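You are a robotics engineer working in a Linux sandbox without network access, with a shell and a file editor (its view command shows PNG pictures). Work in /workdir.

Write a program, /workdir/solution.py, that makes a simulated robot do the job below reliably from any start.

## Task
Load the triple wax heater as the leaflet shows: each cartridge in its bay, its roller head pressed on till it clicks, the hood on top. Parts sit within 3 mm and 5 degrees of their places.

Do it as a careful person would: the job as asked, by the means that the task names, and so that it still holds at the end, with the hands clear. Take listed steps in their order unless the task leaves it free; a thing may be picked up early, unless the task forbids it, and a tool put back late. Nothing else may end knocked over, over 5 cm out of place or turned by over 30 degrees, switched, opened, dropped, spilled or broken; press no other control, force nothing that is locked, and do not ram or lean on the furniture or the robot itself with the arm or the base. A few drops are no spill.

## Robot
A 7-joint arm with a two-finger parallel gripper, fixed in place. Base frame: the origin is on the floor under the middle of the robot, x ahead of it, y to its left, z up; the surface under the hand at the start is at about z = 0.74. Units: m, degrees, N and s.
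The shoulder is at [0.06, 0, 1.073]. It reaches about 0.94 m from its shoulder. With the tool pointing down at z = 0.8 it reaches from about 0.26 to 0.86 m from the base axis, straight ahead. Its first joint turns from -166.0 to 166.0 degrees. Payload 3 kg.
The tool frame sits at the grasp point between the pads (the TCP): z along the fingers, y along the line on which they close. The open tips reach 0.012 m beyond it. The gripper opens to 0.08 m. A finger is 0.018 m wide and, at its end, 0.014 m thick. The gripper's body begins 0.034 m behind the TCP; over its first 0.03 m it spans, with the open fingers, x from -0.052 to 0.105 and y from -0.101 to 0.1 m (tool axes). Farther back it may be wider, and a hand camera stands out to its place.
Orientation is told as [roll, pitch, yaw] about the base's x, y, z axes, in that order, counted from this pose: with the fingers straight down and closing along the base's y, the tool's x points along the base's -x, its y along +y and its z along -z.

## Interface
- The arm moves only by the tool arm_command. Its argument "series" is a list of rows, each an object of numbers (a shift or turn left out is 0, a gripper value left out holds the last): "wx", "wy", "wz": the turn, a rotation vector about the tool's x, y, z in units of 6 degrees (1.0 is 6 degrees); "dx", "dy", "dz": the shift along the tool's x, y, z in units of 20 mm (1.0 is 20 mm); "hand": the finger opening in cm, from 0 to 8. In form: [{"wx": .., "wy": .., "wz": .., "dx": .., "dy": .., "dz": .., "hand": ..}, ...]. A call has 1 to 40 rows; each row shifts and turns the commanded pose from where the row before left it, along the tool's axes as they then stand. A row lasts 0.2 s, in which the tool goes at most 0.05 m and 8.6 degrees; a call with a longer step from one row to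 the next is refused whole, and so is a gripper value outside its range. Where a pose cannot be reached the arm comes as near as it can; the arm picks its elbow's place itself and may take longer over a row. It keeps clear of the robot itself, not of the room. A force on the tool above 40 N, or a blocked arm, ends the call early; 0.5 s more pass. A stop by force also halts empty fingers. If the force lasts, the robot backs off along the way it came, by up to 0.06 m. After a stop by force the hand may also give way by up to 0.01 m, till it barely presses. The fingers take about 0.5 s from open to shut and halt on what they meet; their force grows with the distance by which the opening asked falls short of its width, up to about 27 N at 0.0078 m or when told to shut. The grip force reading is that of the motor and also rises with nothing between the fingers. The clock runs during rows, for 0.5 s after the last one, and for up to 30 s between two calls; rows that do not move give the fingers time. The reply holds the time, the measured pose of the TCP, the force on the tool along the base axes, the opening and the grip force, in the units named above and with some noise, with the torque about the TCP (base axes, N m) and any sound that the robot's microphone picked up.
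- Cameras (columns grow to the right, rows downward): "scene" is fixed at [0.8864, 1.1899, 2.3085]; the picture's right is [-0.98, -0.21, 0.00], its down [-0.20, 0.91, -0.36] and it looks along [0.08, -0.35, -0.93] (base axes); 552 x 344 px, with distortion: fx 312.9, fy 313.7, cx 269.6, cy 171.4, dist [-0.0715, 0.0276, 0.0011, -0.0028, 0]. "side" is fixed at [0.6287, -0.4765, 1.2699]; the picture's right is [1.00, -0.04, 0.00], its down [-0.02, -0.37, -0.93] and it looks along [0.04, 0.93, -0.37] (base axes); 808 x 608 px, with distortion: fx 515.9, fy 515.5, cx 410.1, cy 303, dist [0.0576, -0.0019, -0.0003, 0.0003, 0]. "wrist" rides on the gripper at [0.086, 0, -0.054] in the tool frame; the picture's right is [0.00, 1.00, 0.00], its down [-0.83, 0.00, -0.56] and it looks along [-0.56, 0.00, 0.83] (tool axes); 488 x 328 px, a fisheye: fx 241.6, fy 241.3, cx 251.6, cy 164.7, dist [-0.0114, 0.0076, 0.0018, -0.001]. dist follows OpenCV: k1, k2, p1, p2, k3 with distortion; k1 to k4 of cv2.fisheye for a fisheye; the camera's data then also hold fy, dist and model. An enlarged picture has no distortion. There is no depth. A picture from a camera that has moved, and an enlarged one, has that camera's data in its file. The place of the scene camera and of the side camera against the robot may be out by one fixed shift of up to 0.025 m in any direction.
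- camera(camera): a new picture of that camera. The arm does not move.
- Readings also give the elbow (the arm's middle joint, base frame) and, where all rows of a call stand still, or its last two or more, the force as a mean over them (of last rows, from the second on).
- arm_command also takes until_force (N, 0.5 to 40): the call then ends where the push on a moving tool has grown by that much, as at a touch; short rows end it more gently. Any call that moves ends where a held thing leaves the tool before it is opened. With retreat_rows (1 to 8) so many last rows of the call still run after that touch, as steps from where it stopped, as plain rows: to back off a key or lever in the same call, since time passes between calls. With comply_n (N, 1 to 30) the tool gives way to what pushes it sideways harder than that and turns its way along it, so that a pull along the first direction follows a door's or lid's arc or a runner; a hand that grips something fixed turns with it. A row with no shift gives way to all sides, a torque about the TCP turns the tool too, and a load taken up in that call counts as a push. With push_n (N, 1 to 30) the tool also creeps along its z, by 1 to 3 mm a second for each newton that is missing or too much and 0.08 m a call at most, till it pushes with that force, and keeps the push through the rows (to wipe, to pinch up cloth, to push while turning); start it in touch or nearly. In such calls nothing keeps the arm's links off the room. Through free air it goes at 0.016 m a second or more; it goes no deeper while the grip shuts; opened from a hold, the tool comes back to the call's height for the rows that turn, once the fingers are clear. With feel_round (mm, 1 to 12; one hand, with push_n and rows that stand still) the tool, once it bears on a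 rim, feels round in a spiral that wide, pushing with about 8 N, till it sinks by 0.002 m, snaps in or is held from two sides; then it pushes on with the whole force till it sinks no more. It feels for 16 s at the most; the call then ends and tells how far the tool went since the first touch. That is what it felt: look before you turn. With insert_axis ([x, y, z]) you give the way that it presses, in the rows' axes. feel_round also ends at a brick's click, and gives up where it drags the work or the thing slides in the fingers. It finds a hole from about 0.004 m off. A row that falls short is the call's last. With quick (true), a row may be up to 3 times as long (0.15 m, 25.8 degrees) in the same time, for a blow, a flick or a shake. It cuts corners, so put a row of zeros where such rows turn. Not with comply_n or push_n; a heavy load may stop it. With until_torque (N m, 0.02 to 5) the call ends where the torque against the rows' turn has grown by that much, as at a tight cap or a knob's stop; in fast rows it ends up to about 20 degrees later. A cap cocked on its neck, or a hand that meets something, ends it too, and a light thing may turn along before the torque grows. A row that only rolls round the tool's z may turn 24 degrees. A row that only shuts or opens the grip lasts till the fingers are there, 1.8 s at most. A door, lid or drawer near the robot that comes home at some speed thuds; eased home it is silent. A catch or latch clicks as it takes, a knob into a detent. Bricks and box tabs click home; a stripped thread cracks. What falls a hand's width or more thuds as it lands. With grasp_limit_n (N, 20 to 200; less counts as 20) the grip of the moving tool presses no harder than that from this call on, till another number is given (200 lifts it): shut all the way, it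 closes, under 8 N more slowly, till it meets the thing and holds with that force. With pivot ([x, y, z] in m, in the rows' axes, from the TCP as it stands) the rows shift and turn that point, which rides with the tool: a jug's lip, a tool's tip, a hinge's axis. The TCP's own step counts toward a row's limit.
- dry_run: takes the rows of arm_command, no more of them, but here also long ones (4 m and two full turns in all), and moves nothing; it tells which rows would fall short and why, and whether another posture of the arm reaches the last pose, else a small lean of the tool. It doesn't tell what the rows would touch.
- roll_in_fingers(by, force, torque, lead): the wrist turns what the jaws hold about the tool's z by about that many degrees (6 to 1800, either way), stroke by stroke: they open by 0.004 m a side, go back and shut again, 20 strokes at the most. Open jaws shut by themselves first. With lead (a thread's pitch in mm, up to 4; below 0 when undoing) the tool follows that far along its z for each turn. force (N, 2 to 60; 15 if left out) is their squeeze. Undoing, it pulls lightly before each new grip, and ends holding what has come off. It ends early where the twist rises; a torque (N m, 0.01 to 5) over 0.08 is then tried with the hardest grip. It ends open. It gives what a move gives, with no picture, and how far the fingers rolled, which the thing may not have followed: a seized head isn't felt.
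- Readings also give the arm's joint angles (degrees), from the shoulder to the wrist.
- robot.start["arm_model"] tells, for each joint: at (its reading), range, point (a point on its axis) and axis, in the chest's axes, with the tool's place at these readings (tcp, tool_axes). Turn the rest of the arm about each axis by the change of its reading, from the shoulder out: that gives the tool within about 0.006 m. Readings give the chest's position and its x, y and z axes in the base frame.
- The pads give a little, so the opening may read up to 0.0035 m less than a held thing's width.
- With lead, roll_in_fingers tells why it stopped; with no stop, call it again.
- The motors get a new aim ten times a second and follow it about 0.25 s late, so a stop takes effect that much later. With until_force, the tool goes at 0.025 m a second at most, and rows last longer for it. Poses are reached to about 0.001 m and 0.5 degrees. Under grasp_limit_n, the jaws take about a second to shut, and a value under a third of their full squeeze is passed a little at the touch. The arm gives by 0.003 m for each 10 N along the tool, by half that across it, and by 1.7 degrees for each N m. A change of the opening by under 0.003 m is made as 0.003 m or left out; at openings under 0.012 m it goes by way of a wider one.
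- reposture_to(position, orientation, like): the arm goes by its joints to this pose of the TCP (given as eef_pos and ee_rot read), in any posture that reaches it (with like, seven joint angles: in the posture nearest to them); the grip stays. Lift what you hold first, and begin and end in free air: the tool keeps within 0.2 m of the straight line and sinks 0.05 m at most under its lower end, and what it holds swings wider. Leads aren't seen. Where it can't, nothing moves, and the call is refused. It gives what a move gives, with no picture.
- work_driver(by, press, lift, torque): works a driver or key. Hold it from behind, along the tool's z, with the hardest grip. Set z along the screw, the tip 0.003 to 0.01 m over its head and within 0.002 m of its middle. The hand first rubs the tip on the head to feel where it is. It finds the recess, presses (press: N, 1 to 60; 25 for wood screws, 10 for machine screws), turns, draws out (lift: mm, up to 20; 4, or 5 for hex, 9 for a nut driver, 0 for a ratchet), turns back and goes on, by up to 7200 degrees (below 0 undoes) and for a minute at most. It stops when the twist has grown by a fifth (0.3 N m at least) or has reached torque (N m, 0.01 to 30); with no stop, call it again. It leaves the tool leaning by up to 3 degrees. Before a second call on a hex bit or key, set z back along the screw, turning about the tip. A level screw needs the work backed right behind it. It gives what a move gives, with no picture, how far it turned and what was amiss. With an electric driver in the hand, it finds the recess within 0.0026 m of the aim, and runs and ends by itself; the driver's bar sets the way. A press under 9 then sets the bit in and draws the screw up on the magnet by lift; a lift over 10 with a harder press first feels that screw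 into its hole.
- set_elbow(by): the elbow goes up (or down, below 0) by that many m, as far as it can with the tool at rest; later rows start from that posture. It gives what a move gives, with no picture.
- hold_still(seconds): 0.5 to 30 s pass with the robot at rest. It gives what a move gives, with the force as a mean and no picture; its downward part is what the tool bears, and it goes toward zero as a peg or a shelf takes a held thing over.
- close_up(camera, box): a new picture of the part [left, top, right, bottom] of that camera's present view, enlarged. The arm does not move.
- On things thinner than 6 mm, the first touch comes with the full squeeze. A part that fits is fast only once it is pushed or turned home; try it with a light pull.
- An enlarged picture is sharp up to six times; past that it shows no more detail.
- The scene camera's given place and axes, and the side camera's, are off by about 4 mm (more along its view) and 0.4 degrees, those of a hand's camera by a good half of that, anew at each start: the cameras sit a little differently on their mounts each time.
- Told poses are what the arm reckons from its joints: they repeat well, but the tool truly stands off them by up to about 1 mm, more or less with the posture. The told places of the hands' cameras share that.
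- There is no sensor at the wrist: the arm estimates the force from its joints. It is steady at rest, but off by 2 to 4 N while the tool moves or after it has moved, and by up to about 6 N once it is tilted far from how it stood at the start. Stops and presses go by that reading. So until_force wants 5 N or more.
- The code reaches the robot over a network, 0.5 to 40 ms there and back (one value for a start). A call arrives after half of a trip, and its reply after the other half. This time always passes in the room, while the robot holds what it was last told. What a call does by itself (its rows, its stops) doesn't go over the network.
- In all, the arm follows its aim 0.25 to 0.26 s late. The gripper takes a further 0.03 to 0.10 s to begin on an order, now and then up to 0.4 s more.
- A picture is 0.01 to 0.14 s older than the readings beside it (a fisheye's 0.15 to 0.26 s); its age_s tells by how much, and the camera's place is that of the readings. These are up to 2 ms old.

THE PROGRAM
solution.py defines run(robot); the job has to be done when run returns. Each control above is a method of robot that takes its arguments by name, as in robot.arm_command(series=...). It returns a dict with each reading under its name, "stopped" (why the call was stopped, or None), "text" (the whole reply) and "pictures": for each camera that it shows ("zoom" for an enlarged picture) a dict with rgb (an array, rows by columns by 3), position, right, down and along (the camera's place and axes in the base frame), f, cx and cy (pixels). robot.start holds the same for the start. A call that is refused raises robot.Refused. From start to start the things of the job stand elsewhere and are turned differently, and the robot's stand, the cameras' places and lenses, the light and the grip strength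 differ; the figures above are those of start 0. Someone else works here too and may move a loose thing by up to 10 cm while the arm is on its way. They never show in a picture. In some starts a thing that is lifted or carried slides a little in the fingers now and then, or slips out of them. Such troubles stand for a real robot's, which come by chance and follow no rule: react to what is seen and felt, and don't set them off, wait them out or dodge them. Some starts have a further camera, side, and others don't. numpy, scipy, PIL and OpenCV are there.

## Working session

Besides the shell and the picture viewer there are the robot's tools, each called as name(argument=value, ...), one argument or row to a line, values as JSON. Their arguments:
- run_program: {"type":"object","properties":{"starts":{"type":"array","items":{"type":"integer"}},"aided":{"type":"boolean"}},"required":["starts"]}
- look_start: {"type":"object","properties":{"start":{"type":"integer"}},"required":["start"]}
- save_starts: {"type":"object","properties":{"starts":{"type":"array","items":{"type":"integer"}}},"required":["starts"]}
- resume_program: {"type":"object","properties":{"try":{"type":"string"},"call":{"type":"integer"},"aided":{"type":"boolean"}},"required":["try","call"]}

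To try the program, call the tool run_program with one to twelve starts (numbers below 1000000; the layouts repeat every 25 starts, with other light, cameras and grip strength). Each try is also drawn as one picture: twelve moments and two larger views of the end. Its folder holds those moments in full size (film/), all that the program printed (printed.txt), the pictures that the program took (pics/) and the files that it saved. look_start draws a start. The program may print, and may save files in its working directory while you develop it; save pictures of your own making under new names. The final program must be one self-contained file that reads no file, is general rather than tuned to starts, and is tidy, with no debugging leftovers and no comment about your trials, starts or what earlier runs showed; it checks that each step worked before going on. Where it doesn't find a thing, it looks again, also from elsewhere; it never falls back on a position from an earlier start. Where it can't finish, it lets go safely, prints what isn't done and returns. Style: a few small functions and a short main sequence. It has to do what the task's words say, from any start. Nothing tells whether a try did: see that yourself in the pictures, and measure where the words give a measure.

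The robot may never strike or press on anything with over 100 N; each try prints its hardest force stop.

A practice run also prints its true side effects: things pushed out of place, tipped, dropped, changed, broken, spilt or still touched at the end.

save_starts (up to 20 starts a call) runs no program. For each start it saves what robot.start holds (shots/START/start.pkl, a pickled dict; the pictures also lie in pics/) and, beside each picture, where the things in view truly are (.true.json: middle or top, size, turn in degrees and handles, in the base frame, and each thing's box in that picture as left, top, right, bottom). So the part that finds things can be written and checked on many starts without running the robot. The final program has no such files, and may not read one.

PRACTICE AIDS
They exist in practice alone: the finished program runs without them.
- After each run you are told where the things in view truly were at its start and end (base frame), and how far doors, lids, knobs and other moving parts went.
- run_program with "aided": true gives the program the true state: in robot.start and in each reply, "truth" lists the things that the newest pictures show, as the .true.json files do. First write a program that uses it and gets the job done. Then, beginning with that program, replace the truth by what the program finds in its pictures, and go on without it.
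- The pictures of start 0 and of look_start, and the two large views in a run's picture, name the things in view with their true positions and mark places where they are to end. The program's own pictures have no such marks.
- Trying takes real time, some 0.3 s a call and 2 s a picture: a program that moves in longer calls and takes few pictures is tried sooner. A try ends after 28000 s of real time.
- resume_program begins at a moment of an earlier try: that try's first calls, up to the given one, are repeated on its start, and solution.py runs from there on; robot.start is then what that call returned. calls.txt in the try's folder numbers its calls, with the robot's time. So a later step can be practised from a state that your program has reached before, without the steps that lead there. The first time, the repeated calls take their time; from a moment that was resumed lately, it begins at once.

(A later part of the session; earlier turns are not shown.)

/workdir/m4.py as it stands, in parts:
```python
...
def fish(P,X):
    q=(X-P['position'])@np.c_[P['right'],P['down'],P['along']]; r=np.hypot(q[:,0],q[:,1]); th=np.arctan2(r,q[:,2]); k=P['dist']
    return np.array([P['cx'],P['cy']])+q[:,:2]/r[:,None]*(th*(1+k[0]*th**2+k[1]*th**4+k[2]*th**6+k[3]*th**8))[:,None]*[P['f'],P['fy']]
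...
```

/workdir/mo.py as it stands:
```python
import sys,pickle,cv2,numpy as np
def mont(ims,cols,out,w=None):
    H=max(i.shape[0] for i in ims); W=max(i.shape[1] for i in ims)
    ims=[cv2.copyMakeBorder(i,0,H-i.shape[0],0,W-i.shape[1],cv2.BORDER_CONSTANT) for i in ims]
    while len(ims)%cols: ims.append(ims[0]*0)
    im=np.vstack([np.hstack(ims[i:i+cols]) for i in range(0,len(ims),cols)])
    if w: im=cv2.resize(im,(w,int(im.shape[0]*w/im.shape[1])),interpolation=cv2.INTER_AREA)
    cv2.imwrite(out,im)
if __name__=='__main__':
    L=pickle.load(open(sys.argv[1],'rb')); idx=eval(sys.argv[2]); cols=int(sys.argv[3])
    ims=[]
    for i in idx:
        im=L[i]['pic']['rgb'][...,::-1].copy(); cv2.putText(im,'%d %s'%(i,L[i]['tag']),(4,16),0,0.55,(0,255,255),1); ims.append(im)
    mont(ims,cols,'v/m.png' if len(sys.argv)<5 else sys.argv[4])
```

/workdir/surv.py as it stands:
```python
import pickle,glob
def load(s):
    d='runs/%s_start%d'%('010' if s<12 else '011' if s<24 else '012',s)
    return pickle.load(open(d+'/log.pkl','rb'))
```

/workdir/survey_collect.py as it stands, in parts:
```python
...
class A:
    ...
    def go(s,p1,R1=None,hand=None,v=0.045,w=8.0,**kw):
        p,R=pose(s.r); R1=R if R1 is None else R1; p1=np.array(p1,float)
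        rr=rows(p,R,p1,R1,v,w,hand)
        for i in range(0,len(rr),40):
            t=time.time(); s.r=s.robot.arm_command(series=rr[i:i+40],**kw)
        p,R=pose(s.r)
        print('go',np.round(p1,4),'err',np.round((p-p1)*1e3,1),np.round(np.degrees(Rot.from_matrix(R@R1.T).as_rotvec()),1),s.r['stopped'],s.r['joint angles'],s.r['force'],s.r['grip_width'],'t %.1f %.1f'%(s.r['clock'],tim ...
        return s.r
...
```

View /workdir/v/m.png

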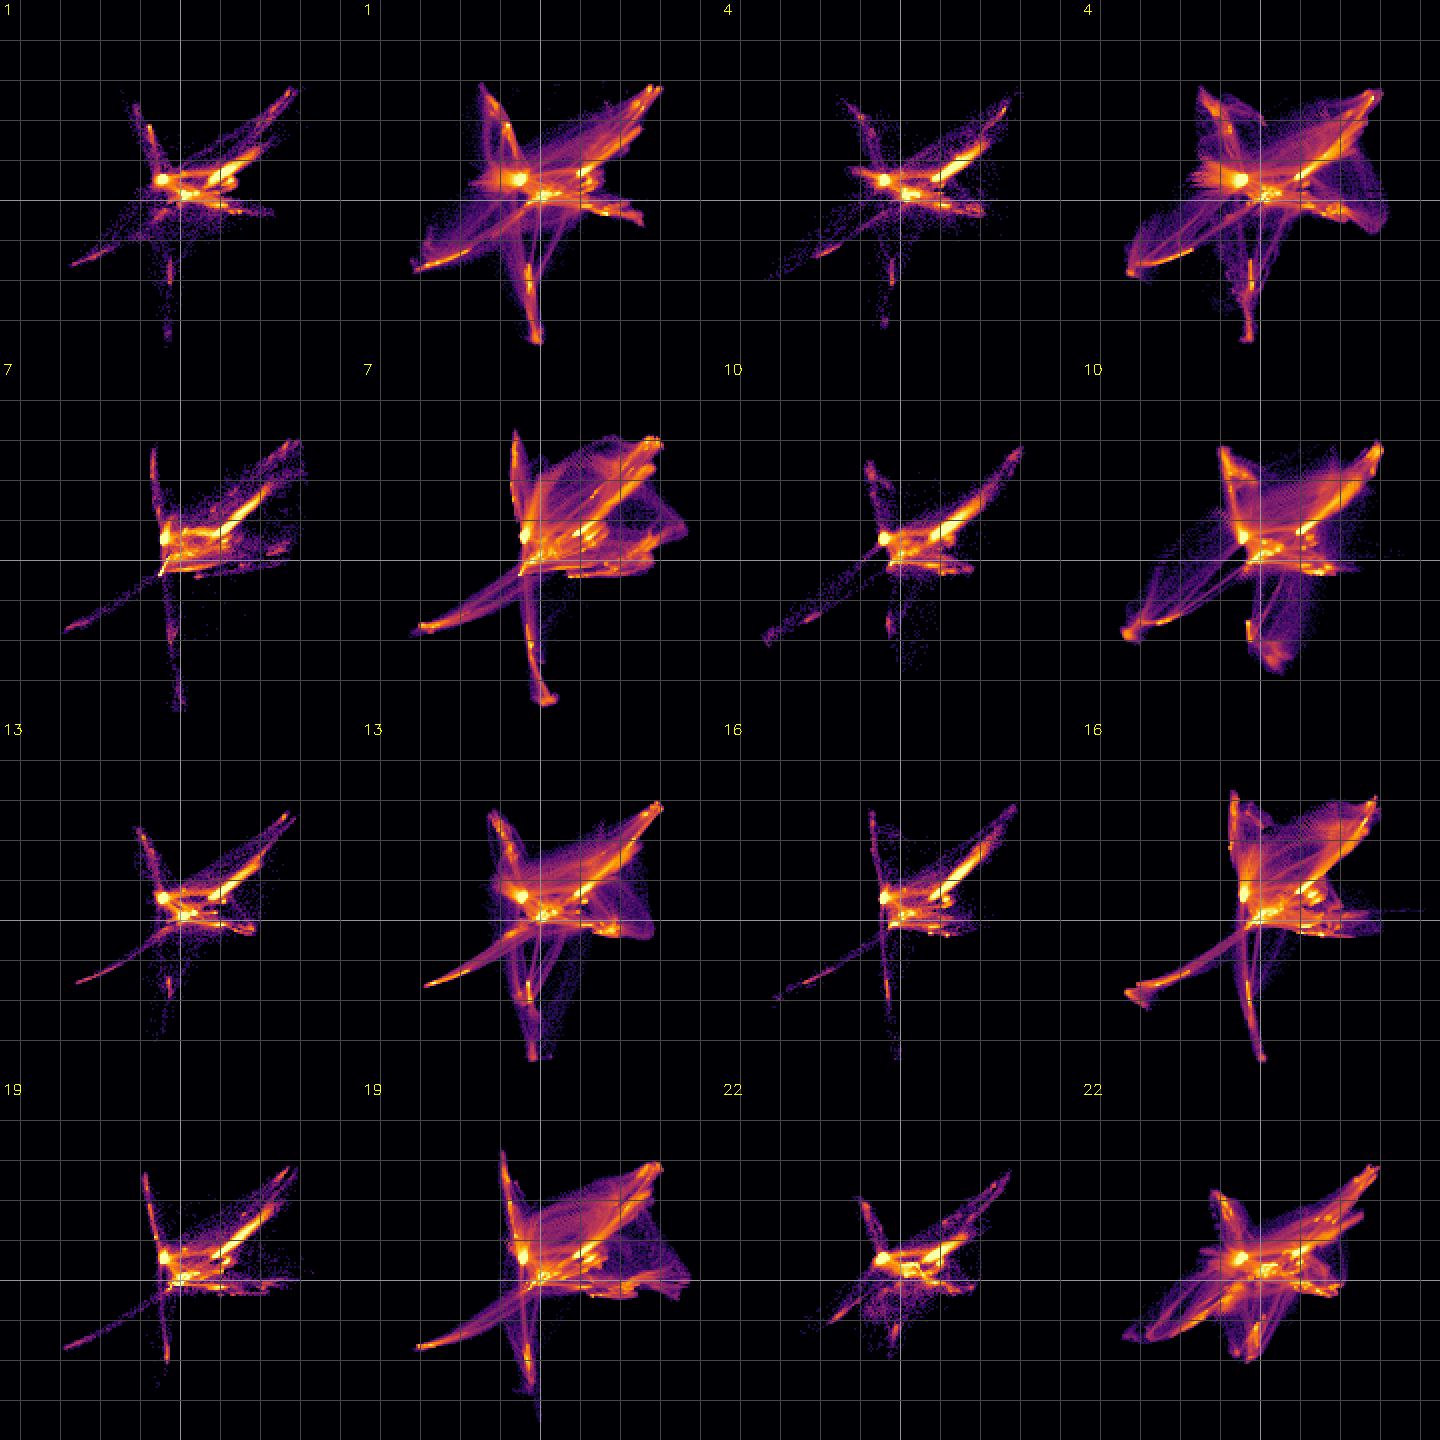

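```bash
mkdir -p /workdir/src && cd /workdir
cat > src/a_geo.py <<'E'
"""Load the triple wax heater: cartridges into their bays, roller heads onto them, the hood on top.

Things are found by fitting their shapes to pictures of the wrist camera. A part that lies, or that
cannot be taken where it is, is first stood up or set down on a free spot of the table.
Poses are 4 x 4 matrices in the base frame; lengths are in m, but shapes are given in mm.
"""
from dataclasses import dataclass, field
from functools import lru_cache

import cv2
import numpy as np
from scipy import ndimage
from scipy.spatial.transform import Rotation

TABLE_Z = 0.74
SHOULDER = np.array([0.06, 0.0, 0.0])
UP = np.array([0.0, 0.0, 1.0])
RANDOM = np.random.default_rng(0)

# ---------------------------------------------------------------- poses


def frame(rotation=np.eye(3), position=(0, 0, 0)):
    rotation, position = np.asarray(rotation, float), np.asarray(position, float)
    pose = np.zeros(np.broadcast_shapes(rotation.shape[:-2], position.shape[:-1]) + (4, 4))
    pose[..., :3, :3], pose[..., :3, 3], pose[..., 3, 3] = rotation, position, 1
    return pose


def rotation(vector):
    vector = np.asarray(vector, float)
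    return Rotation.from_rotvec(vector.reshape(-1, 3)).as_matrix().reshape(vector.shape[:-1] + (3, 3))


def rotation_vector(matrix):
    return Rotation.from_matrix(matrix.reshape(-1, 3, 3)).as_rotvec().reshape(matrix.shape[:-1])


def turn(axis, degrees):
    return frame(rotation(np.radians(degrees)[..., None] * np.eye(3)["xyz".index(axis)]))


def shift(x=0.0, y=0.0, z=0.0):
    return frame(position=np.stack(np.broadcast_arrays(x, y, z), -1))


def apply(pose, points):
    return points @ np.swapaxes(pose[..., :3, :3], -1, -2) + pose[..., None, :3, 3]


def nudged(pose, step):
    """The pose shifted by step[:3] and turned in place by step[3:], both in base axes."""
    return frame(rotation(step[..., 3:]) @ pose[..., :3, :3], pose[..., :3, 3] + step[..., :3])


def difference(goal, pose):
    """The step that nudges pose onto goal."""
    twist = rotation_vector(goal[..., :3, :3] @ np.swapaxes(pose[..., :3, :3], -1, -2))
    return np.concatenate([goal[..., :3, 3] - pose[..., :3, 3], twist], -1)


def norm(vectors):
    return np.linalg.norm(vectors, axis=-1)


def unit(vectors):
    return vectors / (norm(vectors)[..., None] + 1e-12)


def azimuth(points):
    return np.degrees(np.arctan2(points[..., 1], points[..., 0] - SHOULDER[0]))


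def tilt(pose):
    return np.degrees(np.arccos(np.clip(pose[..., 2, 2], -1, 1)))


inverse = np.linalg.inv
HAND_DOWN = turn("y", 180)

# ---------------------------------------------------------------- shapes

TABLE, WOOD, WHITE, HONEY, ROSE, ALOE, BLUE, PURPLE, TINT, DARK, UNSEEN = range(11)


class Piece:
    """A convex solid between two rings of points, swollen by a radius. Prints are not solid."""

    def __init__(self, ring_a, ring_b, colour, radius=0.0, smooth=False, solid=True, place=np.eye(4)):
        local = np.vstack([ring_a, ring_b]) / 1000
        self.colour, self.radius, self.solid = colour, radius / 1000, solid
        self.box = place @ shift(*(local.max(0) + local.min(0)) / 2), np.ptp(local, axis=0) / 2 + self.radius
        self.corners = apply(place, local)
        a, b = np.split(self.corners, 2)
        here, ahead = np.arange(len(a)), np.roll(np.arange(len(a)), -1)
        caps = [np.cross(ring[1] - ring[0], ring[2] - ring[0]) for ring in (a, b)]
        normals, on_face = unit(np.vstack([np.cross(a[ahead] - a, b - a), *caps])), np.vstack([a, a[0], b[0]])
        self.normals = normals * np.sign(((on_face - self.corners.mean(0)) * normals).sum(1))[:, None]
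        self.offsets = (self.normals * on_face).sum(1) + self.radius
        start, end = np.vstack([a, b, a]), np.vstack([a[ahead], b[ahead], b])
        faces = np.c_[np.tile(here, 3), np.r_[here * 0 + len(a), here * 0 + len(a) + 1, np.roll(here, 1)]]
        sharp = np.r_[np.ones(2 * len(a), bool), np.full(len(a), not smooth)] & (radius == 0)
        counts = np.clip(np.round(norm(end - start) / 0.004), 0, 16).astype(int)
        edge = np.repeat(np.arange(len(counts)), counts)
        along = np.concatenate([(np.arange(count) + 1) / (count + 1) for count in counts])
        self.points = start[edge] + (end - start)[edge] * along[:, None]
        self.tangents, self.faces, self.sharp = unit(end - start)[edge], faces[edge], sharp[edge]

    def entry(self, eye, rays):
        """How far each ray from the eye runs before it enters the piece."""
        slope = self.normals @ rays.T
        cross = (self.offsets - self.normals @ eye)[:, None] / np.where(slope == 0, 1e-12, slope)
        first, last = np.where(slope < 0, cross, 0).max(0), np.where(slope >= 0, cross, np.inf).min(0)
        return np.where((first < last) & (first > 0.005), first, np.inf)

    def outline(self, eye):
        """Points and directions of the edges that can show from the eye."""
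        front = (self.normals @ eye > self.offsets)[self.faces]
        shown = (front[:, 0] != front[:, 1]) | (front.all(1) & self.sharp)
        points, tangents = self.points[shown], self.tangents[shown]
        outward = unit(np.cross(tangents, points - eye))
        outward *= np.sign((outward * self.normals[self.faces[shown]].sum(1)).sum(1))[:, None]
        return points + outward * self.radius, tangents


def oblong(length, width, z, x=0, y=0):
    return np.array([[x + a * length / 2, y + b * width / 2, z] for a, b in ((1, 1), (-1, 1), (-1, -1), (1, -1))])


def block(length, width, low, high, colour, radius=0.0, x=0, y=0, **more):
    length, width = length - 2 * radius, width - 2 * radius
    return Piece(oblong(length, width, low + radius, x, y), oblong(length, width, high - radius, x, y),
                 colour, radius, **more)


def pillar(length, width, corner, low, high, colour, radius=0.0, **more):
    """An upright block with round corners; a cylinder where the corners meet."""
    angles = np.radians(np.arange(16) * 22.5 + 11.25)
    ring = np.repeat(oblong(length - 2 * corner, width - 2 * corner, 0), 4, 0)
    ring += (corner - radius) * 1.01 * np.c_[np.cos(angles), np.sin(angles), 0 * angles]
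    return Piece(ring + UP * (low + radius), ring + UP * (high - radius), colour, radius, smooth=True, **more)


def printed(length, width, low, high, colour, x=0, y=0):
    return block(length, width, low, high, colour, x=x, y=y, solid=False)


class Shape:
    """Pieces round an origin at the bottom middle, x along the length. rests: attitudes in which it can lie."""

    def __init__(self, pieces, colours=(), rests=()):
        self.pieces, self.colours, self.rests = pieces, colours, np.array(rests)
        solids = [piece for piece in pieces if piece.solid]
        self.boxes = np.array([piece.box[0] for piece in solids]), np.array([piece.box[1] for piece in solids])
        self.corners = np.vstack([piece.corners for piece in solids])
        self.swell = np.concatenate([np.full(len(piece.corners), piece.radius) for piece in solids])
        self.middle = (self.corners.max(0) + self.corners.min(0)) / 2
        self.radius = (norm(self.corners - self.middle) + self.swell).max()
        self.flat = len(rests) == 0

    def lowest(self, pose):
        return (apply(pose, self.corners)[..., 2] - self.swell).min(-1)

    def centre(self, pose):
        return pose[..., :3, :3] @ self.middle + pose[..., :3, 3]

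    def cast(self, pose, eye, rays):
        """Distance to the first surface on each ray, and that surface's colour."""
        depth, colour = np.full(len(rays), np.inf), np.full(len(rays), UNSEEN)
        offset = self.centre(pose) - eye
        near = np.flatnonzero((rays @ offset) ** 2 > offset @ offset - (self.radius + 0.005) ** 2)
        eye, rays = (eye - pose[:3, 3]) @ pose[:3, :3], rays[near] @ pose[:3, :3]
        for piece in self.pieces:
            entry = piece.entry(eye, rays)
            closer = entry < depth[near]
            depth[near[closer]], colour[near[closer]] = entry[closer], piece.colour
        return depth, colour


def cartridge_shape(colour):
    pieces = [block(56, 25, 0, 98, colour, 3), block(46, 17, 93, 108, colour, 1.5)]
    pieces += [printed(44, 0.2, 73, 93, WHITE, y=side * 12.5) for side in (-1, 1)]
    return Shape(pieces, [colour], [turn("x", 0), turn("x", 90), turn("y", 90), turn("x", 75), turn("x", 105)])


def head_shape(colour, width):
    pieces = [block(54, 24, 0, 16, colour, 1.5), Piece(oblong(52, 22, 16), oblong(width + 6, 15, 27), colour),
              pillar(11, 11, 5.5, -width / 2, width / 2, WHITE, place=shift(z=0.0295) @ turn("y", 90)),
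              printed(46.6, 17.6, -0.1, 0.1, colour)]
    pieces += [block(3, 12, 25, 34, colour, 1, x=side * (width / 2 + 1.5)) for side in (-1, 1)]
    return Shape(pieces, [colour], [turn("x", 0), turn("x", 90), turn("x", 110), turn("x", 130), turn("y", 90)])


def heater_shape():
    pieces = [pillar(239, 80, 16, 1.5, 80, WHITE, 7), block(208, 42, 77, 85, ROSE, 1.5),
              printed(208, 42, 80.1, 80.3, ROSE), printed(200, 0.2, 10, 66, ROSE, y=-40)]
    for x, colour in zip(BAY_X, (HONEY, ROSE, ALOE)):
        pieces += [printed(56.8, 25.8, 84.9, 85.1, UNSEEN, x), printed(57, 0.2, 31, 62, WHITE, x, -40.1),
                   printed(48, 0.2, 50, 59, colour, x, -40.2)]
    return Shape(pieces, [ROSE, WHITE])


def hood_shape():
    pieces = [block(216, 49.5, 1, 78, TINT, 1), pillar(14, 14, 7, 78, 84, ROSE), pillar(20, 20, 10, 83, 96, ROSE, 1.2)]
    return Shape(pieces, [ROSE, TINT], [turn("x", 0)])


def leaflet_shape():
    wedge = np.array([[0, 0, 0], [0, 0, 297], [0, 172, 88]])
    return Shape([Piece(wedge - [210, 0, 0], wedge + [210, 0, 0], WHITE, place=shift(y=-0.0965) @ turn("x", -27))], [WHITE])


def board_shape(width, ribs=()):
    pieces = [block(250, width, 0, 9, WOOD)] + [block(40, 4, 9, 25, WOOD, x=x, y=y) for x in ribs for y in (-16, 16)]
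    return Shape(pieces, [WOOD])


@lru_cache(None)
def hand_shape(opening_mm):
    """Fingers (the first six pieces), palm, camera and wrist, in the tool frame."""
    pieces = [block(length, thick, low, high, UNSEEN, y=side * (opening_mm + thick) / 2) for side in (-1, 1)
              for length, thick, low, high in ((18, 14.6, -6, 12.2), (20, 21, -20, -6), (22, 27, -35, -20))]
    pieces += [block(40, 200, -60, -34, UNSEEN), block(60, 204, -103, -60, UNSEEN),
               block(32, 34, -81, -45, UNSEEN, x=-36), block(60, 24, -80, -62, UNSEEN, x=55),
               block(25, 25, -12.5, 12.5, UNSEEN, place=shift(0.0925, 0, -0.0655) @ turn("y", -34.3)),
               block(92, 140, -150, -103, UNSEEN, y=-25)]
    return Shape(pieces)


BAY_X = (-66, 0, 66)


@dataclass(eq=False)
class Thing:
    name: str
    shape: Shape
    pose: np.ndarray = None
    views: list = field(default_factory=list)

    @property
    def centre(self):
        return self.shape.centre(self.pose)
E
cat > src/b_see.py <<'E'


# ---------------------------------------------------------------- pictures

TABLE_HUE = np.array([0.85, 1.0, 0.87])
SHADES = {
    TABLE: [(136, 160, 139), (80, 100, 82), (185, 215, 188)],
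    WOOD: [(200, 168, 128), (150, 118, 80), (100, 72, 40)],
    WHITE: [(235, 233, 230), (165, 162, 158), (105, 102, 98)],
    HONEY: [(235, 175, 45), (170, 112, 8), (255, 215, 90)],
    ROSE: [(235, 150, 170), (165, 80, 100), (255, 195, 210)],
    ALOE: [(100, 185, 85), (45, 115, 35), (140, 220, 120)],
    BLUE: [(60, 130, 210), (15, 70, 140), (110, 170, 240)],
    PURPLE: [(150, 100, 205), (80, 35, 140), (190, 150, 240)],
    TINT: [(140, 125, 120), (185, 138, 115), (190, 170, 165), (130, 92, 72)],
    DARK: [(20, 20, 20), (40, 38, 36)],
}


def colour_features(rgb):
    red, green, blue = np.moveaxis(np.asarray(rgb, np.float32), -1, 0)
    bright = np.maximum(np.maximum(red, green), blue) + 30
    return np.stack([(red - (green + blue) / 2) / bright, 0.866 * (green - blue) / bright, 0.12 * np.log(bright)], -1)


def classify(rgb):
    """The colour whose shade is nearest, for each pixel."""
    shades = colour_features([shade for group in SHADES.values() for shade in group])
    names = np.array([colour for colour, group in SHADES.items() for _ in group], np.uint8)
    return names[(colour_features(rgb) @ shades.T - (shades ** 2).sum(1) / 2).argmax(-1)]


def evidence_table():
    """How much seeing one colour (column) speaks for a surface of another (row)."""
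    table = np.zeros((UNSEEN + 1, UNSEEN + 1), np.float32)
    table[:UNSEEN, [TABLE, WOOD]] = -1
    table[range(DARK), range(DARK)] = 1
    table[WHITE, TINT] = table[TINT, WHITE] = table[TINT, ROSE] = 0.4
    table[TINT, WOOD] = table[HONEY, WOOD] = -0.5
    return table


EVIDENCE = evidence_table()


def table_pixels(rgb):
    red, green, blue = np.moveaxis(cv2.GaussianBlur(rgb, (0, 0), 1.5) + 4.0, -1, 0)
    return (green > 1.06 * red) & (green > 1.02 * blue) & (green < 250)


def straightened(picture):
    """A fisheye picture as a pinhole picture: pixels, which of them hold something, and their centre."""
    lens = np.array([[picture["f"], 0, picture["cx"]], [0, picture["fy"], picture["cy"]], [0, 0, 1]])
    pinhole = np.array([[picture["f"], 0, 380], [0, picture["f"], 230], [0, 0, 1]])
    u, v = cv2.fisheye.initUndistortRectifyMap(lens, np.array(picture["dist"]), np.eye(3), pinhole, (760, 460), cv2.CV_32F)
    height, width = picture["rgb"].shape[:2]
    filled = (u > 1) & (v > 1) & (u < width - 2) & (v < height - 2)
    return cv2.remap(picture["rgb"], u, v, cv2.INTER_CUBIC), filled, pinhole[:2, 2]


def camera_pose(picture):
    axes = np.c_[picture["right"], picture["down"], picture["along"]]
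    return frame(Rotation.from_matrix(axes).as_matrix(), picture["position"])


class View:
    """A picture of the wrist camera, with each pixel's colour named and the hand as it then stood."""

    def __init__(self, picture, hand, scene):
        self.told, self.hand, self.scene, self.f = camera_pose(picture), hand, scene, picture["f"]
        rgb, filled, self.centre = picture["rgb"], True, np.array([picture["cx"], picture["cy"]])
        self.wide = picture.get("model") == "fisheye"
        if self.wide:
            rgb, filled, self.centre = straightened(picture)
        self.size, self.stride = np.array(rgb.shape[1::-1]), 2 if self.wide else 3
        rgb = cv2.GaussianBlur(rgb.astype(np.float32), (0, 0), 0.6 if self.wide else 1.0)
        self.lab = cv2.cvtColor(rgb / 255, cv2.COLOR_RGB2Lab) * np.float32([1, 1.5, 1.5])
        self.colours = np.where(filled, classify(rgb * scene.balance), UNSEEN).astype(np.uint8)
        v, u = np.mgrid[:self.size[1]:self.stride, :self.size[0]:self.stride]
        self.grid, self.grid_shape = unit(np.dstack([u - self.centre[0], v - self.centre[1], u * 0 + self.f])), u.shape
        self.seen, self.casts = self.colours[v, u].ravel(), {}

    @property
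    def pose(self):
        return self.told @ self.scene.mount

    def project(self, points):
        """Pixels of points, their distances, and whether they fall in the picture."""
        local = (points - self.pose[:3, 3]) @ self.pose[:3, :3]
        pixels = local[..., :2] * (self.f / np.maximum(local[..., 2:], 1e-3)) + self.centre
        return pixels, norm(local), ((pixels > 1) & (pixels < self.size - 4)).all(-1)

    def cast(self, thing, pose):
        return thing.shape.cast(pose, self.pose[:3, 3], self.grid.reshape(-1, 3) @ self.pose[:3, :3].T)

    def backdrop(self, without=None):
        """Depth and colour that the hand and the known things, bar one, give to each cell of the grid."""
        depth, colour = np.full(len(self.seen), np.inf), np.full(len(self.seen), TABLE)
        for thing in [self.hand] + self.scene.known(without):
            if thing not in self.casts or self.casts[thing][0] is not thing.pose:
                self.casts[thing] = (thing.pose, *self.cast(thing, thing.pose))
            _, its_depth, its_colour = self.casts[thing]
            depth, colour = np.minimum(depth, its_depth), np.where(its_depth < depth, its_colour, colour)
        return depth, colour

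    def evidence(self, thing, colour):
        """A function that tells how much this view speaks for (+) or against (-) that colour at given points."""
        depth, expected = self.backdrop(thing)
        votes = EVIDENCE[colour, self.seen]
        explained = (self.seen == expected) | (expected == UNSEEN)
        votes = np.where(explained & (self.seen != colour) & (expected != UNSEEN) & (expected != TINT), np.minimum(votes, -0.5), votes)
        shown = np.bincount(expected, minlength=UNSEEN + 1)
        taken = ndimage.binary_dilation((explained & (expected != TABLE) & (expected != WOOD) | (expected == colour)).reshape(self.grid_shape), iterations=1)
        votes = np.where(taken.ravel(), np.minimum(votes, 0), votes)

        def at(points):
            pixels, distance, inside = self.project(points)
            cells = (pixels / self.stride + 0.5).astype(int)
            cells = np.where(inside, cells[..., 1] * self.grid_shape[1] + cells[..., 0], 0)
            return votes[cells] * (inside & (distance < depth[cells] + 0.003))
        return at

    def edges(self, thing, pose, reach):
        """Visible edge points of a thing, and the planes through the eye in which the picture has edges near them."""
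        eye = self.pose[:3, 3]
        local_eye = (eye - pose[:3, 3]) @ pose[:3, :3]
        outlines = [piece.outline(local_eye) for piece in thing.shape.pieces]
        owner = np.repeat(np.arange(len(outlines)), [len(points) for points, _ in outlines])
        local, tangents = (np.vstack(part) for part in zip(*outlines))
        points = apply(pose, local)
        pixels, distance, shown = self.project(points)
        rays = unit(points - eye)
        for other, its_pose in [(thing, pose)] + [(t, t.pose) for t in [self.hand] + self.scene.known(thing)]:
            offset = other.shape.centre(its_pose) - eye
            if ((rays @ offset) ** 2 > offset @ offset - other.shape.radius ** 2).any():
                its_eye, its_rays = (eye - its_pose[:3, 3]) @ its_pose[:3, :3], rays @ its_pose[:3, :3]
                for index, piece in enumerate(other.shape.pieces):
                    if piece.solid and piece.colour != TINT:
                        shown &= (piece.entry(its_eye, its_rays) > distance - 0.001) | ((owner == index) & (other is thing))
        shown[shown] = self.colours[pixels[shown, 1].astype(int), pixels[shown, 0].astype(int)] != UNSEEN
        if not shown.any():
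            return np.zeros((0, 3)), np.zeros((0, 3)), np.zeros(0, bool)
        points, pixels, distance = points[shown], pixels[shown], distance[shown]
        along = unit(self.project(points + 1e-4 * tangents[shown] @ pose[:3, :3].T)[0] - pixels)
        found, hits = self.nearest_edge(pixels, along, np.maximum(reach * self.f / distance, 2))
        planes = np.cross(np.c_[hits - self.centre, np.full(len(hits), self.f)], np.c_[along, np.zeros(len(hits))])
        return points, unit(planes) @ self.pose[:3, :3].T, found

    def nearest_edge(self, pixels, along, reach):
        across, steps = along[:, ::-1] * [-1, 1], np.linspace(-1, 1, 25)
        line = pixels[:, None] + across[:, None] * (reach[:, None] * steps)[..., None]
        gap = (across * np.maximum(reach / 12, 0.7)[:, None])[:, None]

        def sample(spots):
            return sum(cv2.remap(self.lab, (spots + side * along[:, None]).astype(np.float32), None, cv2.INTER_LINEAR,
                                 borderMode=cv2.BORDER_REPLICATE) for side in (-1.5, 0, 1.5)) / 3
        step = norm(sample(line + gap) - sample(line - gap))
        peaks = (step[:, 1:-1] >= step[:, 2:]) & (step[:, 1:-1] > step[:, :-2]) & (step[:, 1:-1] > 2)
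        merit = peaks * np.minimum(step[:, 1:-1], 14) * np.exp(-steps[1:-1] ** 2)
        rows, best = np.arange(len(step)), merit.argmax(1) + 1
        before, peak, after = step[rows, best - 1], step[rows, best], step[rows, best + 1]
        offset = steps[best] + (before - after) / np.minimum(before - 2 * peak + after, -1e-6) / 24
        return merit.max(1) > 0, pixels + across * (offset * reach)[:, None]


# ---------------------------------------------------------------- fitting shapes to pictures

FREE = np.array([0.02, 0.02, 0.02, 0.5, 0.5, 0.5])
ON_TABLE = np.array([0.02, 0.02, 0.0002, 0.001, 0.001, 0.5])
MOUNT_ERROR = np.array([0.002, 0.002, 0.002, 0.004, 0.004, 0.004])


def edge_terms(thing, pose, view, reach):
    """Weighted distances of a thing's edge points from their edges, and their slopes by its pose and the camera's."""
    points, planes, found = view.edges(thing, pose, reach)
    offsets, axes = points - view.pose[:3, 3], view.pose[:3, :3]
    error = (planes * offsets).sum(1)
    weight = found / np.sqrt(1 + (3 * error / reach) ** 2) / 0.001
    by_pose = np.c_[planes, np.cross(points - pose[:3, 3], planes)]
    by_camera = -np.c_[planes @ axes, np.cross(offsets, planes) @ axes]
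    return error * weight, by_pose * weight[:, None], by_camera * weight[:, None]


def refine(thing, pose, views, reaches=(5, 4, 3, 2, 1.5, 1), spread=None):
    """The pose whose edges fit the views best, held near the given one by its spread. Reaches are in mm."""
    spread = (ON_TABLE if thing.shape.flat else FREE) if spread is None else spread
    anchor = levelled(pose) if thing.shape.flat else pose
    for reach in reaches:
        terms = [edge_terms(thing, pose, view, reach / 1000) for view in views]
        errors = np.concatenate([term[0] for term in terms] + [difference(pose, anchor) / spread])
        slopes = np.vstack([term[1] for term in terms] + [np.diag(1 / spread)])
        pose = nudged(pose, -np.linalg.lstsq(slopes, errors, rcond=None)[0])
    return pose


def levelled(pose):
    """The pose stood flat on the table."""
    return shift(*pose[:2, 3], TABLE_Z) @ turn("z", np.degrees(np.arctan2(pose[1, 0], pose[0, 0])))


def match(thing, pose, views):
    """How well a pose explains the views, by colour and by edges (1 is perfect), and the share of it in sight."""
    agreed = counted = shown = whole = 0
    fits = [np.zeros(0)]
    for view in views:
        depth, expected = view.backdrop(thing)
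        its_depth, its_colour = view.cast(thing, pose)
        hit = (its_depth < depth) & (its_colour != UNSEEN) & (view.seen != UNSEEN)
        around = ndimage.binary_dilation(hit.reshape(view.grid_shape), iterations=4).ravel() & ~np.isfinite(its_depth)
        spilt = around & (view.seen == thing.shape.colours[-1]) & (expected != view.seen) & (expected != UNSEEN)
        area = (view.stride * norm(thing.shape.centre(pose) - view.pose[:3, 3]) / view.f) ** 2
        votes = np.where(view.seen == thing.shape.colours[-1], 1, EVIDENCE[its_colour, view.seen])
        agreed, counted = agreed + votes[hit].sum() * area, counted + (hit.sum() + spilt.sum()) * area
        points, planes, found = view.edges(thing, pose, 0.002)
        error = (planes * (points - view.pose[:3, 3])).sum(1)
        fits.append(found * np.exp(-(error / (0.002 if view.wide else 0.001)) ** 2))
    fits = np.concatenate(fits)
    return agreed / (counted + 1e-4), fits.sum() / (len(fits) + 5)


def calibrate(scene, things):
    """Fit the wrist camera's place on its mount together with the poses of things seen from several sides."""
    for reach in (0.003, 0.002, 0.002, 0.0015, 0.001):
        spreads = np.concatenate([MOUNT_ERROR] + [ON_TABLE if thing.shape.flat else FREE for thing in things])
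        errors = [difference(scene.mount, np.eye(4))]
        errors += [difference(thing.pose, levelled(thing.pose)) * thing.shape.flat for thing in things]
        errors, slopes = [np.concatenate(errors) / spreads], [np.diag(1 / spreads)]
        for index, thing in enumerate(things, 1):
            for view in thing.views:
                error, by_pose, by_camera = edge_terms(thing, thing.pose, view, reach)
                slope = np.zeros((len(error), len(spreads)))
                slope[:, :6], slope[:, 6 * index:6 * index + 6] = by_camera, by_pose
                errors.append(error)
                slopes.append(slope)
        steps = -np.linalg.lstsq(np.vstack(slopes), np.concatenate(errors), rcond=None)[0].reshape(-1, 6)
        scene.mount = nudged(scene.mount, steps[0])
        for thing, step in zip(things, steps[1:]):
            thing.pose = nudged(thing.pose, step)


@lru_cache(None)
def probes(shape, colour):
    """Points just inside the pieces of one colour, and points just outside the shape's pieces of that colour."""
    pieces = [piece for piece in shape.pieces if piece.solid and piece.colour == colour]
    corners = np.vstack([piece.corners for piece in pieces])
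    margin = np.clip(0.1 * np.ptp(corners, axis=0).max(), 0.006, 0.015)
    points = RANDOM.uniform(corners.min(0) - 2 * margin, corners.max(0) + 2 * margin, (30000, 3))
    outside = np.min([(points @ piece.normals.T - piece.offsets).max(1) for piece in pieces], 0)
    return points[(outside < 0) & (outside > -margin / 2)][:150], points[(outside > margin / 4) & (outside < margin)][:150]


def hull(thing, colour, views):
    """A function that is positive at points where all views allow that colour."""
    voters = [view.evidence(thing, colour) for view in views]

    def at(points):
        votes = np.array([voter(points) for voter in voters])
        return (votes.mean(0) + votes.min(0).clip(None, 0)).clip(-1, 1) * (points[..., 2] > TABLE_Z - 0.002)
    return at


def likely_spots(thing, views, count=3):
    """The middles of the largest patches of a thing's first colour above the table."""
    shape, cell = thing.shape, 0.008
    inside = probes(shape, shape.colours[0])[0]
    heights = np.percentile(inside[:, 2], [20, 50, 80]) if shape.flat else np.arange(0.008, 0.14, 0.012)
    axes = [np.arange(-0.3, 1.1, cell), np.arange(-0.8, 1.1, cell), TABLE_Z + heights]
    points = np.stack(np.meshgrid(*axes, indexing="ij"), -1)
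    over_table = views[0].scene.on_table(points[:, :, 0], 0)
    filled = np.zeros(points.shape[:3])
    filled[over_table] = hull(thing, shape.colours[0], views)(points[over_table]).clip(0) ** 2
    size = inside.std(0).mean() / cell
    filled, spots = ndimage.gaussian_filter(filled, [size, size, 1], mode="constant"), []
    while len(spots) < count and filled.max() > 0:
        spots.append(points[np.unravel_index(filled.argmax(), filled.shape)])
        filled[norm(points - spots[-1]) < 3 * size * cell + 0.02] = 0
    return spots


def distinct(shape, poses, count):
    """The first few of the poses that are not alike."""
    kept, left = [], np.ones(len(poses), bool)
    while left.any() and len(kept) < count:
        pose = poses[left.argmax()]
        kept.append(pose)
        left &= ((norm(shape.centre(poses) - shape.centre(pose)) > shape.radius / 4)
                 | (poses[:, :3, 2] @ pose[:3, 2] < 0.94) | (abs(poses[:, :3, 0] @ pose[:3, 0]) < 0.96)
                 | (shape.flat & (poses[:, :3, 0] @ pose[:3, 0] < 0)))
    return np.array(kept)


def propose(thing, views, spots, count):
    """Distinct poses near the spots that fill the thing's colours in all views best: a random search, narrowed by steps."""
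    shape = thing.shape
    hulls = [(hull(thing, colour, views), *probes(shape, colour)) for colour in shape.colours]

    def best(poses, number, skip):
        lift = TABLE_Z - (poses[:, 2, 3] if shape.flat else np.minimum(shape.lowest(poses), TABLE_Z))
        poses = shift(z=lift) @ poses
        merit = sum(at(apply(poses, inner[::skip])).mean(1) - 0.6 * at(apply(poses, outer[::skip])).clip(0).mean(1)
                    for at, inner, outer in hulls)
        return distinct(shape, poses[np.argsort(-merit)], number)

    poses = turn("z", RANDOM.uniform(0, 360, 5000))
    if not shape.flat:
        poses = poses @ RANDOM.choice(shape.rests, len(poses))
    inside = hulls[0][1]
    scatter = RANDOM.normal(0, inside.std(0).mean() / 2, (len(poses), 3))
    poses[:, :3, 3] = RANDOM.choice(spots, len(poses)) + scatter - poses[:, :3, :3] @ inside.mean(0)
    poses = best(poses, 4 * count + 12, 3)
    mobility = np.array([1, 1, 0, 0, 0, 1] if shape.flat else [1] * 6) * np.repeat([min(shape.radius / 8, 0.012), 0.15], 3)
    for scale, number in zip((1, 0.8, 0.6, 0.45, 0.3, 0.2, 0.12), np.geomspace(3 * count + 8, count, 7)):
        steps = RANDOM.normal(0, scale, (len(poses), 30, 6)) * mobility
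        steps[:, 0] = 0
        poses = nudged((poses @ shift(*inside.mean(0)))[:, None], steps) @ shift(*-inside.mean(0))
        poses = best(poses.reshape(-1, 4, 4), round(number), 1)
    return poses


def find(thing, views, spots, count):
    """The pose near the spots that matches the views best, and its match."""
    poses = [refine(thing, pose, views) for pose in propose(thing, views, spots, count)]
    matches = [match(thing, pose, views) for pose in poses]
    best = np.argmax(np.sum(matches, 1))
    return poses[best], matches[best]


class Scene:
    """What is known of the table and the things on it."""

    def __init__(self):
        self.heater, self.hood = Thing("heater", heater_shape()), Thing("hood", hood_shape())
        self.cartridges = [Thing(f"{name} cartridge", cartridge_shape(colour))
                           for name, colour in (("honey", HONEY), ("rose", ROSE), ("aloe", ALOE))]
        self.heads = [Thing(f"{name} head", head_shape(colour, width))
                      for name, colour, width in (("wide", WHITE, 46), ("narrow", PURPLE, 14), ("medium", BLUE, 28))]
        self.fixtures = [Thing("leaflet", leaflet_shape()), Thing("roller board", board_shape(160)),
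                         Thing("cartridge board", board_shape(80, (-86, 0, 86)))]
        self.things = [self.heater, self.fixtures[0], *self.cartridges, self.hood, *self.heads[::-1], *self.fixtures[1:]]
        self.mount, self.balance, self.outline = np.eye(4), np.ones(3), None

    def known(self, without=None):
        return [thing for thing in self.things if thing.pose is not None and thing is not without]

    def set_balance(self, rgb):
        shade = np.median(rgb[table_pixels(rgb)], 0)
        self.balance = TABLE_HUE * shade[1] / shade

    def map_table(self, views):
        """The table's outline: the convex hull of the largest patch that all views show in its colour."""
        points = np.stack(np.meshgrid(np.arange(-0.4, 1.2, 0.01), np.arange(-0.9, 1.2, 0.01), [TABLE_Z]), -1)[:, :, 0]
        votes = np.array([view.evidence(None, TABLE)(points) for view in views])
        patches, _ = ndimage.label(ndimage.binary_opening((votes.max(0) > 0) & (votes.min(0) >= 0), iterations=2))
        largest = points[patches == np.bincount(patches.ravel())[1:].argmax() + 1]
        self.outline = cv2.convexHull(largest[:, :2].astype(np.float32))[:, 0]

    def on_table(self, points, margin):
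        sides = unit(np.roll(self.outline, -1, 0) - self.outline)
        inward = sides[:, ::-1] * [-1, 1]
        return (points[..., :2] @ inward.T - (self.outline * inward).sum(1)).min(-1) > margin
E
cat > dev.py <<'E'
import glob,time,pickle,sys
for f in sorted(glob.glob('/workdir/src/[a-d]_*.py')): exec(compile(open(f).read(),f,'exec'))
from mo import mont
from surv import load
PAL=np.array([(140,170,140),(70,120,170),(255,255,255),(0,200,255),(170,130,255),(0,200,0),(255,100,0),(200,0,140),(120,110,160),(30,30,30),(0,0,0)],np.uint8)
def tcp_of(r): return frame(Rotation.from_euler('xyz',r['ee_rot'],degrees=True).as_matrix(),r['eef_pos'])@HAND_DOWN
def mkview(l,scene):
    v=View(l['pic'],Thing('hand',hand_shape(round(l['r']['grip_width']*1000)),tcp_of(l['r'])),scene); v.tag=l['tag']; return v
def rgb_of(v): return np.clip(cv2.cvtColor(v.lab/np.float32([1,1.5,1.5]),cv2.COLOR_Lab2BGR)*255,0,255).astype(np.uint8)
def draw(v,things,im=None):
    im=rgb_of(v) if im is None else im
    for t in things:
        if t.pose is None: continue
        P,N,ok=v.edges(t,t.pose,0.002)
        if len(P):
            for u,o in zip(v.project(P)[0],ok): cv2.circle(im,tuple(int(round(a*16)) for a in u),12 if v.wide else 22,(0,255,255) if o else (0,0,255),-1,cv2.LINE_AA,4)
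    return im
def truths(s):
    T={}
    for l in load(s):
        for t in l['truth'] or []: T[t['name']]=t
    return T
def truth_of(T,name):
    k=name.split()[0]; k={'roller':'roller head board','cartridge':'cartridge board','heater':'triple'}.get(k,k)
    return next((t for n,t in T.items() if k in n),None)
E
cat > t_cls.py <<'E'
from dev import *
ims=[]
for s in eval(sys.argv[1]):
    L=load(s); S=[l for l in L if l['tag']=='survey']; sc=Scene(); sc.set_balance(S[0]['pic']['rgb']); t=time.time()
    V=[mkview(l,sc) for l in S]; sc.map_table(V); v=V[1]; im=rgb_of(v)
    cv2.polylines(im,[v.project(np.c_[sc.outline,np.full(len(sc.outline),.74)])[0].astype(np.int32)],True,(0,0,255))
    d,c=v.backdrop(); m=cv2.resize(np.isfinite(d).reshape(v.grid_shape).astype(np.uint8),tuple(v.size)); cv2.drawContours(im,cv2.findContours(m,cv2.RETR_LIST,cv2.CHAIN_APPROX_NONE)[0],-1,(255,0,0))
    ims+=[im[30:400],PAL[v.colours][30:400]]; print(time.time()-t)
mont(ims,2,'v/m.png')
E
python3 t_cls.py "(4,7,16,22)"
```

```text
Traceback (most recent call last):
  File "/workdir/t_cls.py", line 5, in <module>
    V=[mkview(l,sc) for l in S]; sc.map_table(V); v=V[1]; im=rgb_of(v)
                                 ~~~~~~~~~~~~^^^
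  File "/workdir/src/b_see.py", line 354, in map_table
    largest = points[patches == np.bincount(patches.ravel())[1:].argmax() + 1]
                                ~~~~~~~~~~~~~~~~~~~~~~~~~~~~~~~~~~~~~~~^^
ValueError: attempt to get argmax of an empty sequence
```

View /workdir/v/m.png

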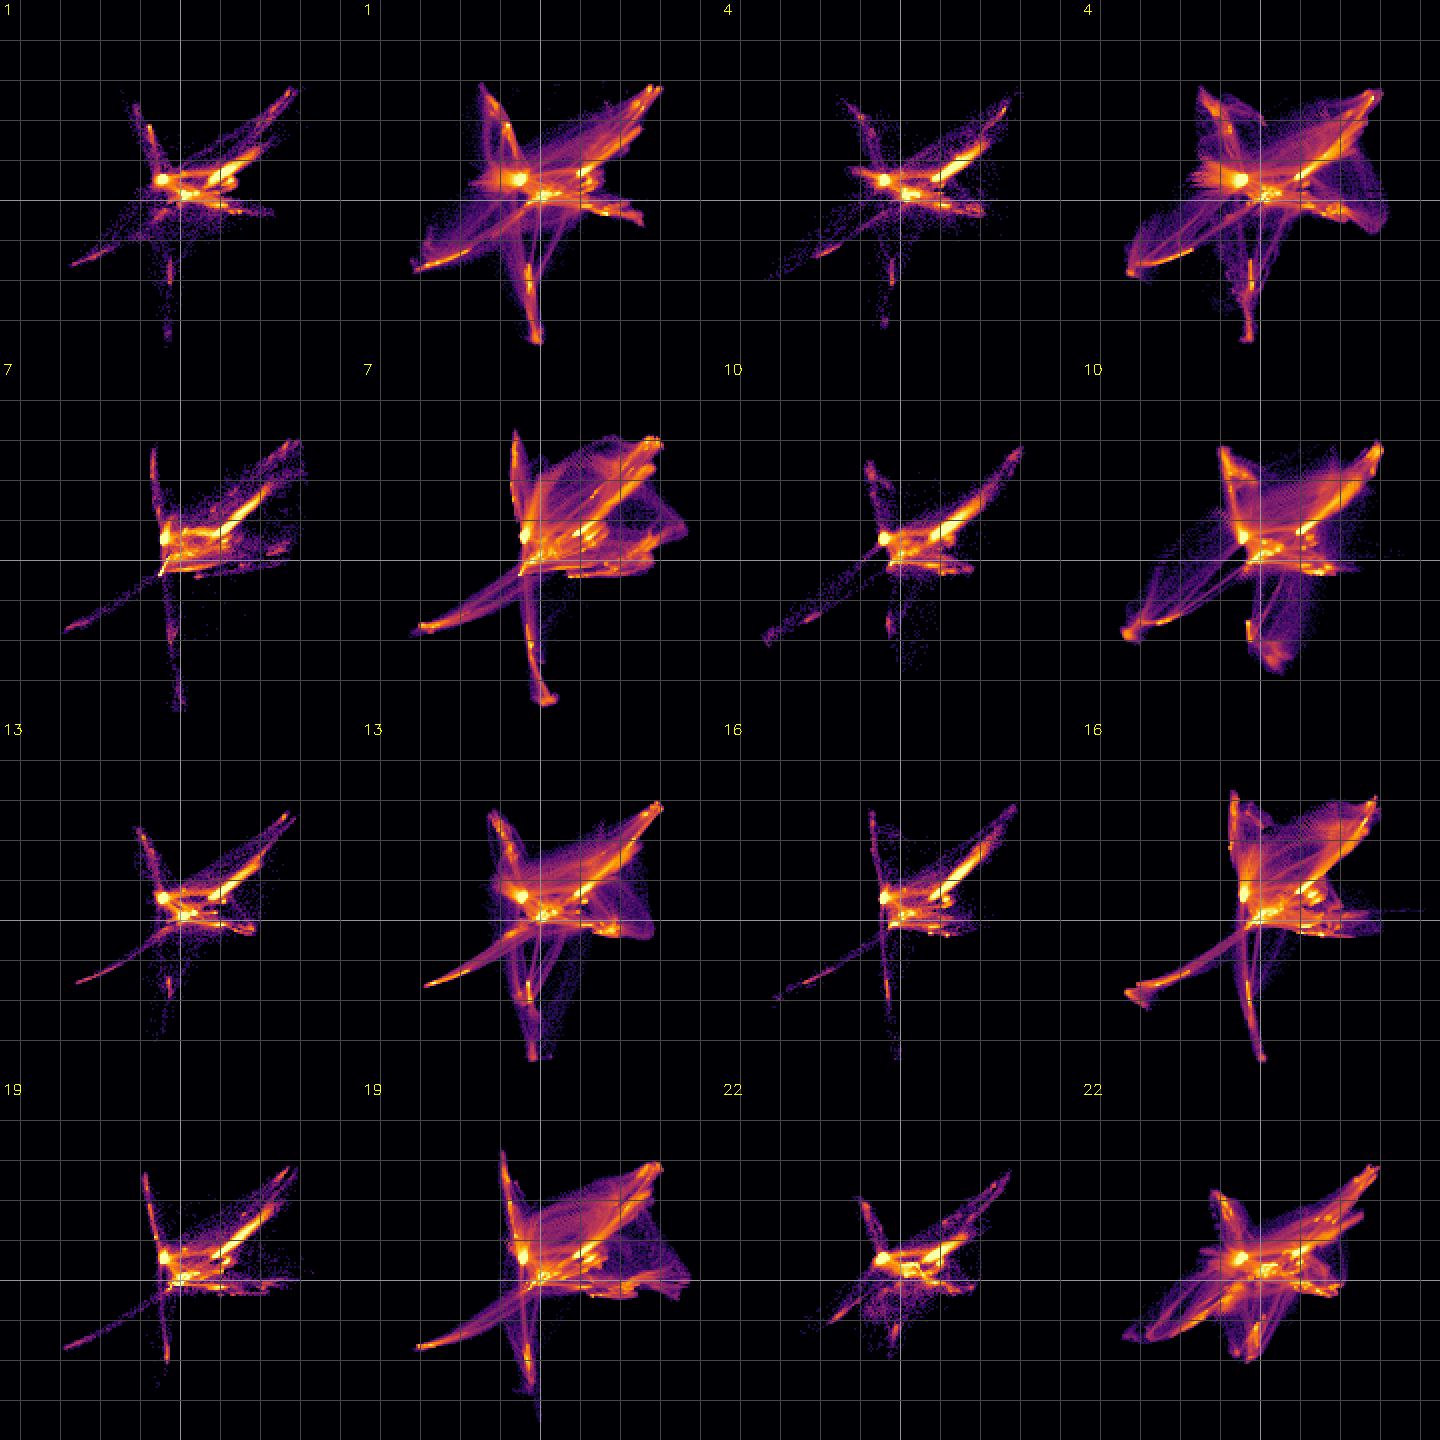

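```bash
cd /workdir && python3 - <<'E'
s=open('src/b_see.py').read()
a=s.index("        votes = EVIDENCE[colour, self.seen]\n"); b=s.index("        def at(points):\n            pixels")
s=s[:a]+'''        behind = np.isfinite(depth) & (expected != TINT) & (expected != UNSEEN)
        votes = np.where(behind & (self.seen == expected) & (expected != colour), -1, EVIDENCE[colour, self.seen])
        lookalike = np.isfinite(depth) & (EVIDENCE[colour, expected] > 0) | (expected == UNSEEN)
        votes = np.where(ndimage.binary_dilation(lookalike.reshape(self.grid_shape)).ravel(), votes.clip(None, 0), votes)

'''+s[b:]
open('src/b_see.py','w').write(s)
E
python3 t_cls.py "(4,7,16,22)"
```

```text
0.677215576171875
0.47039318084716797
0.40683722496032715
0.39923763275146484
```

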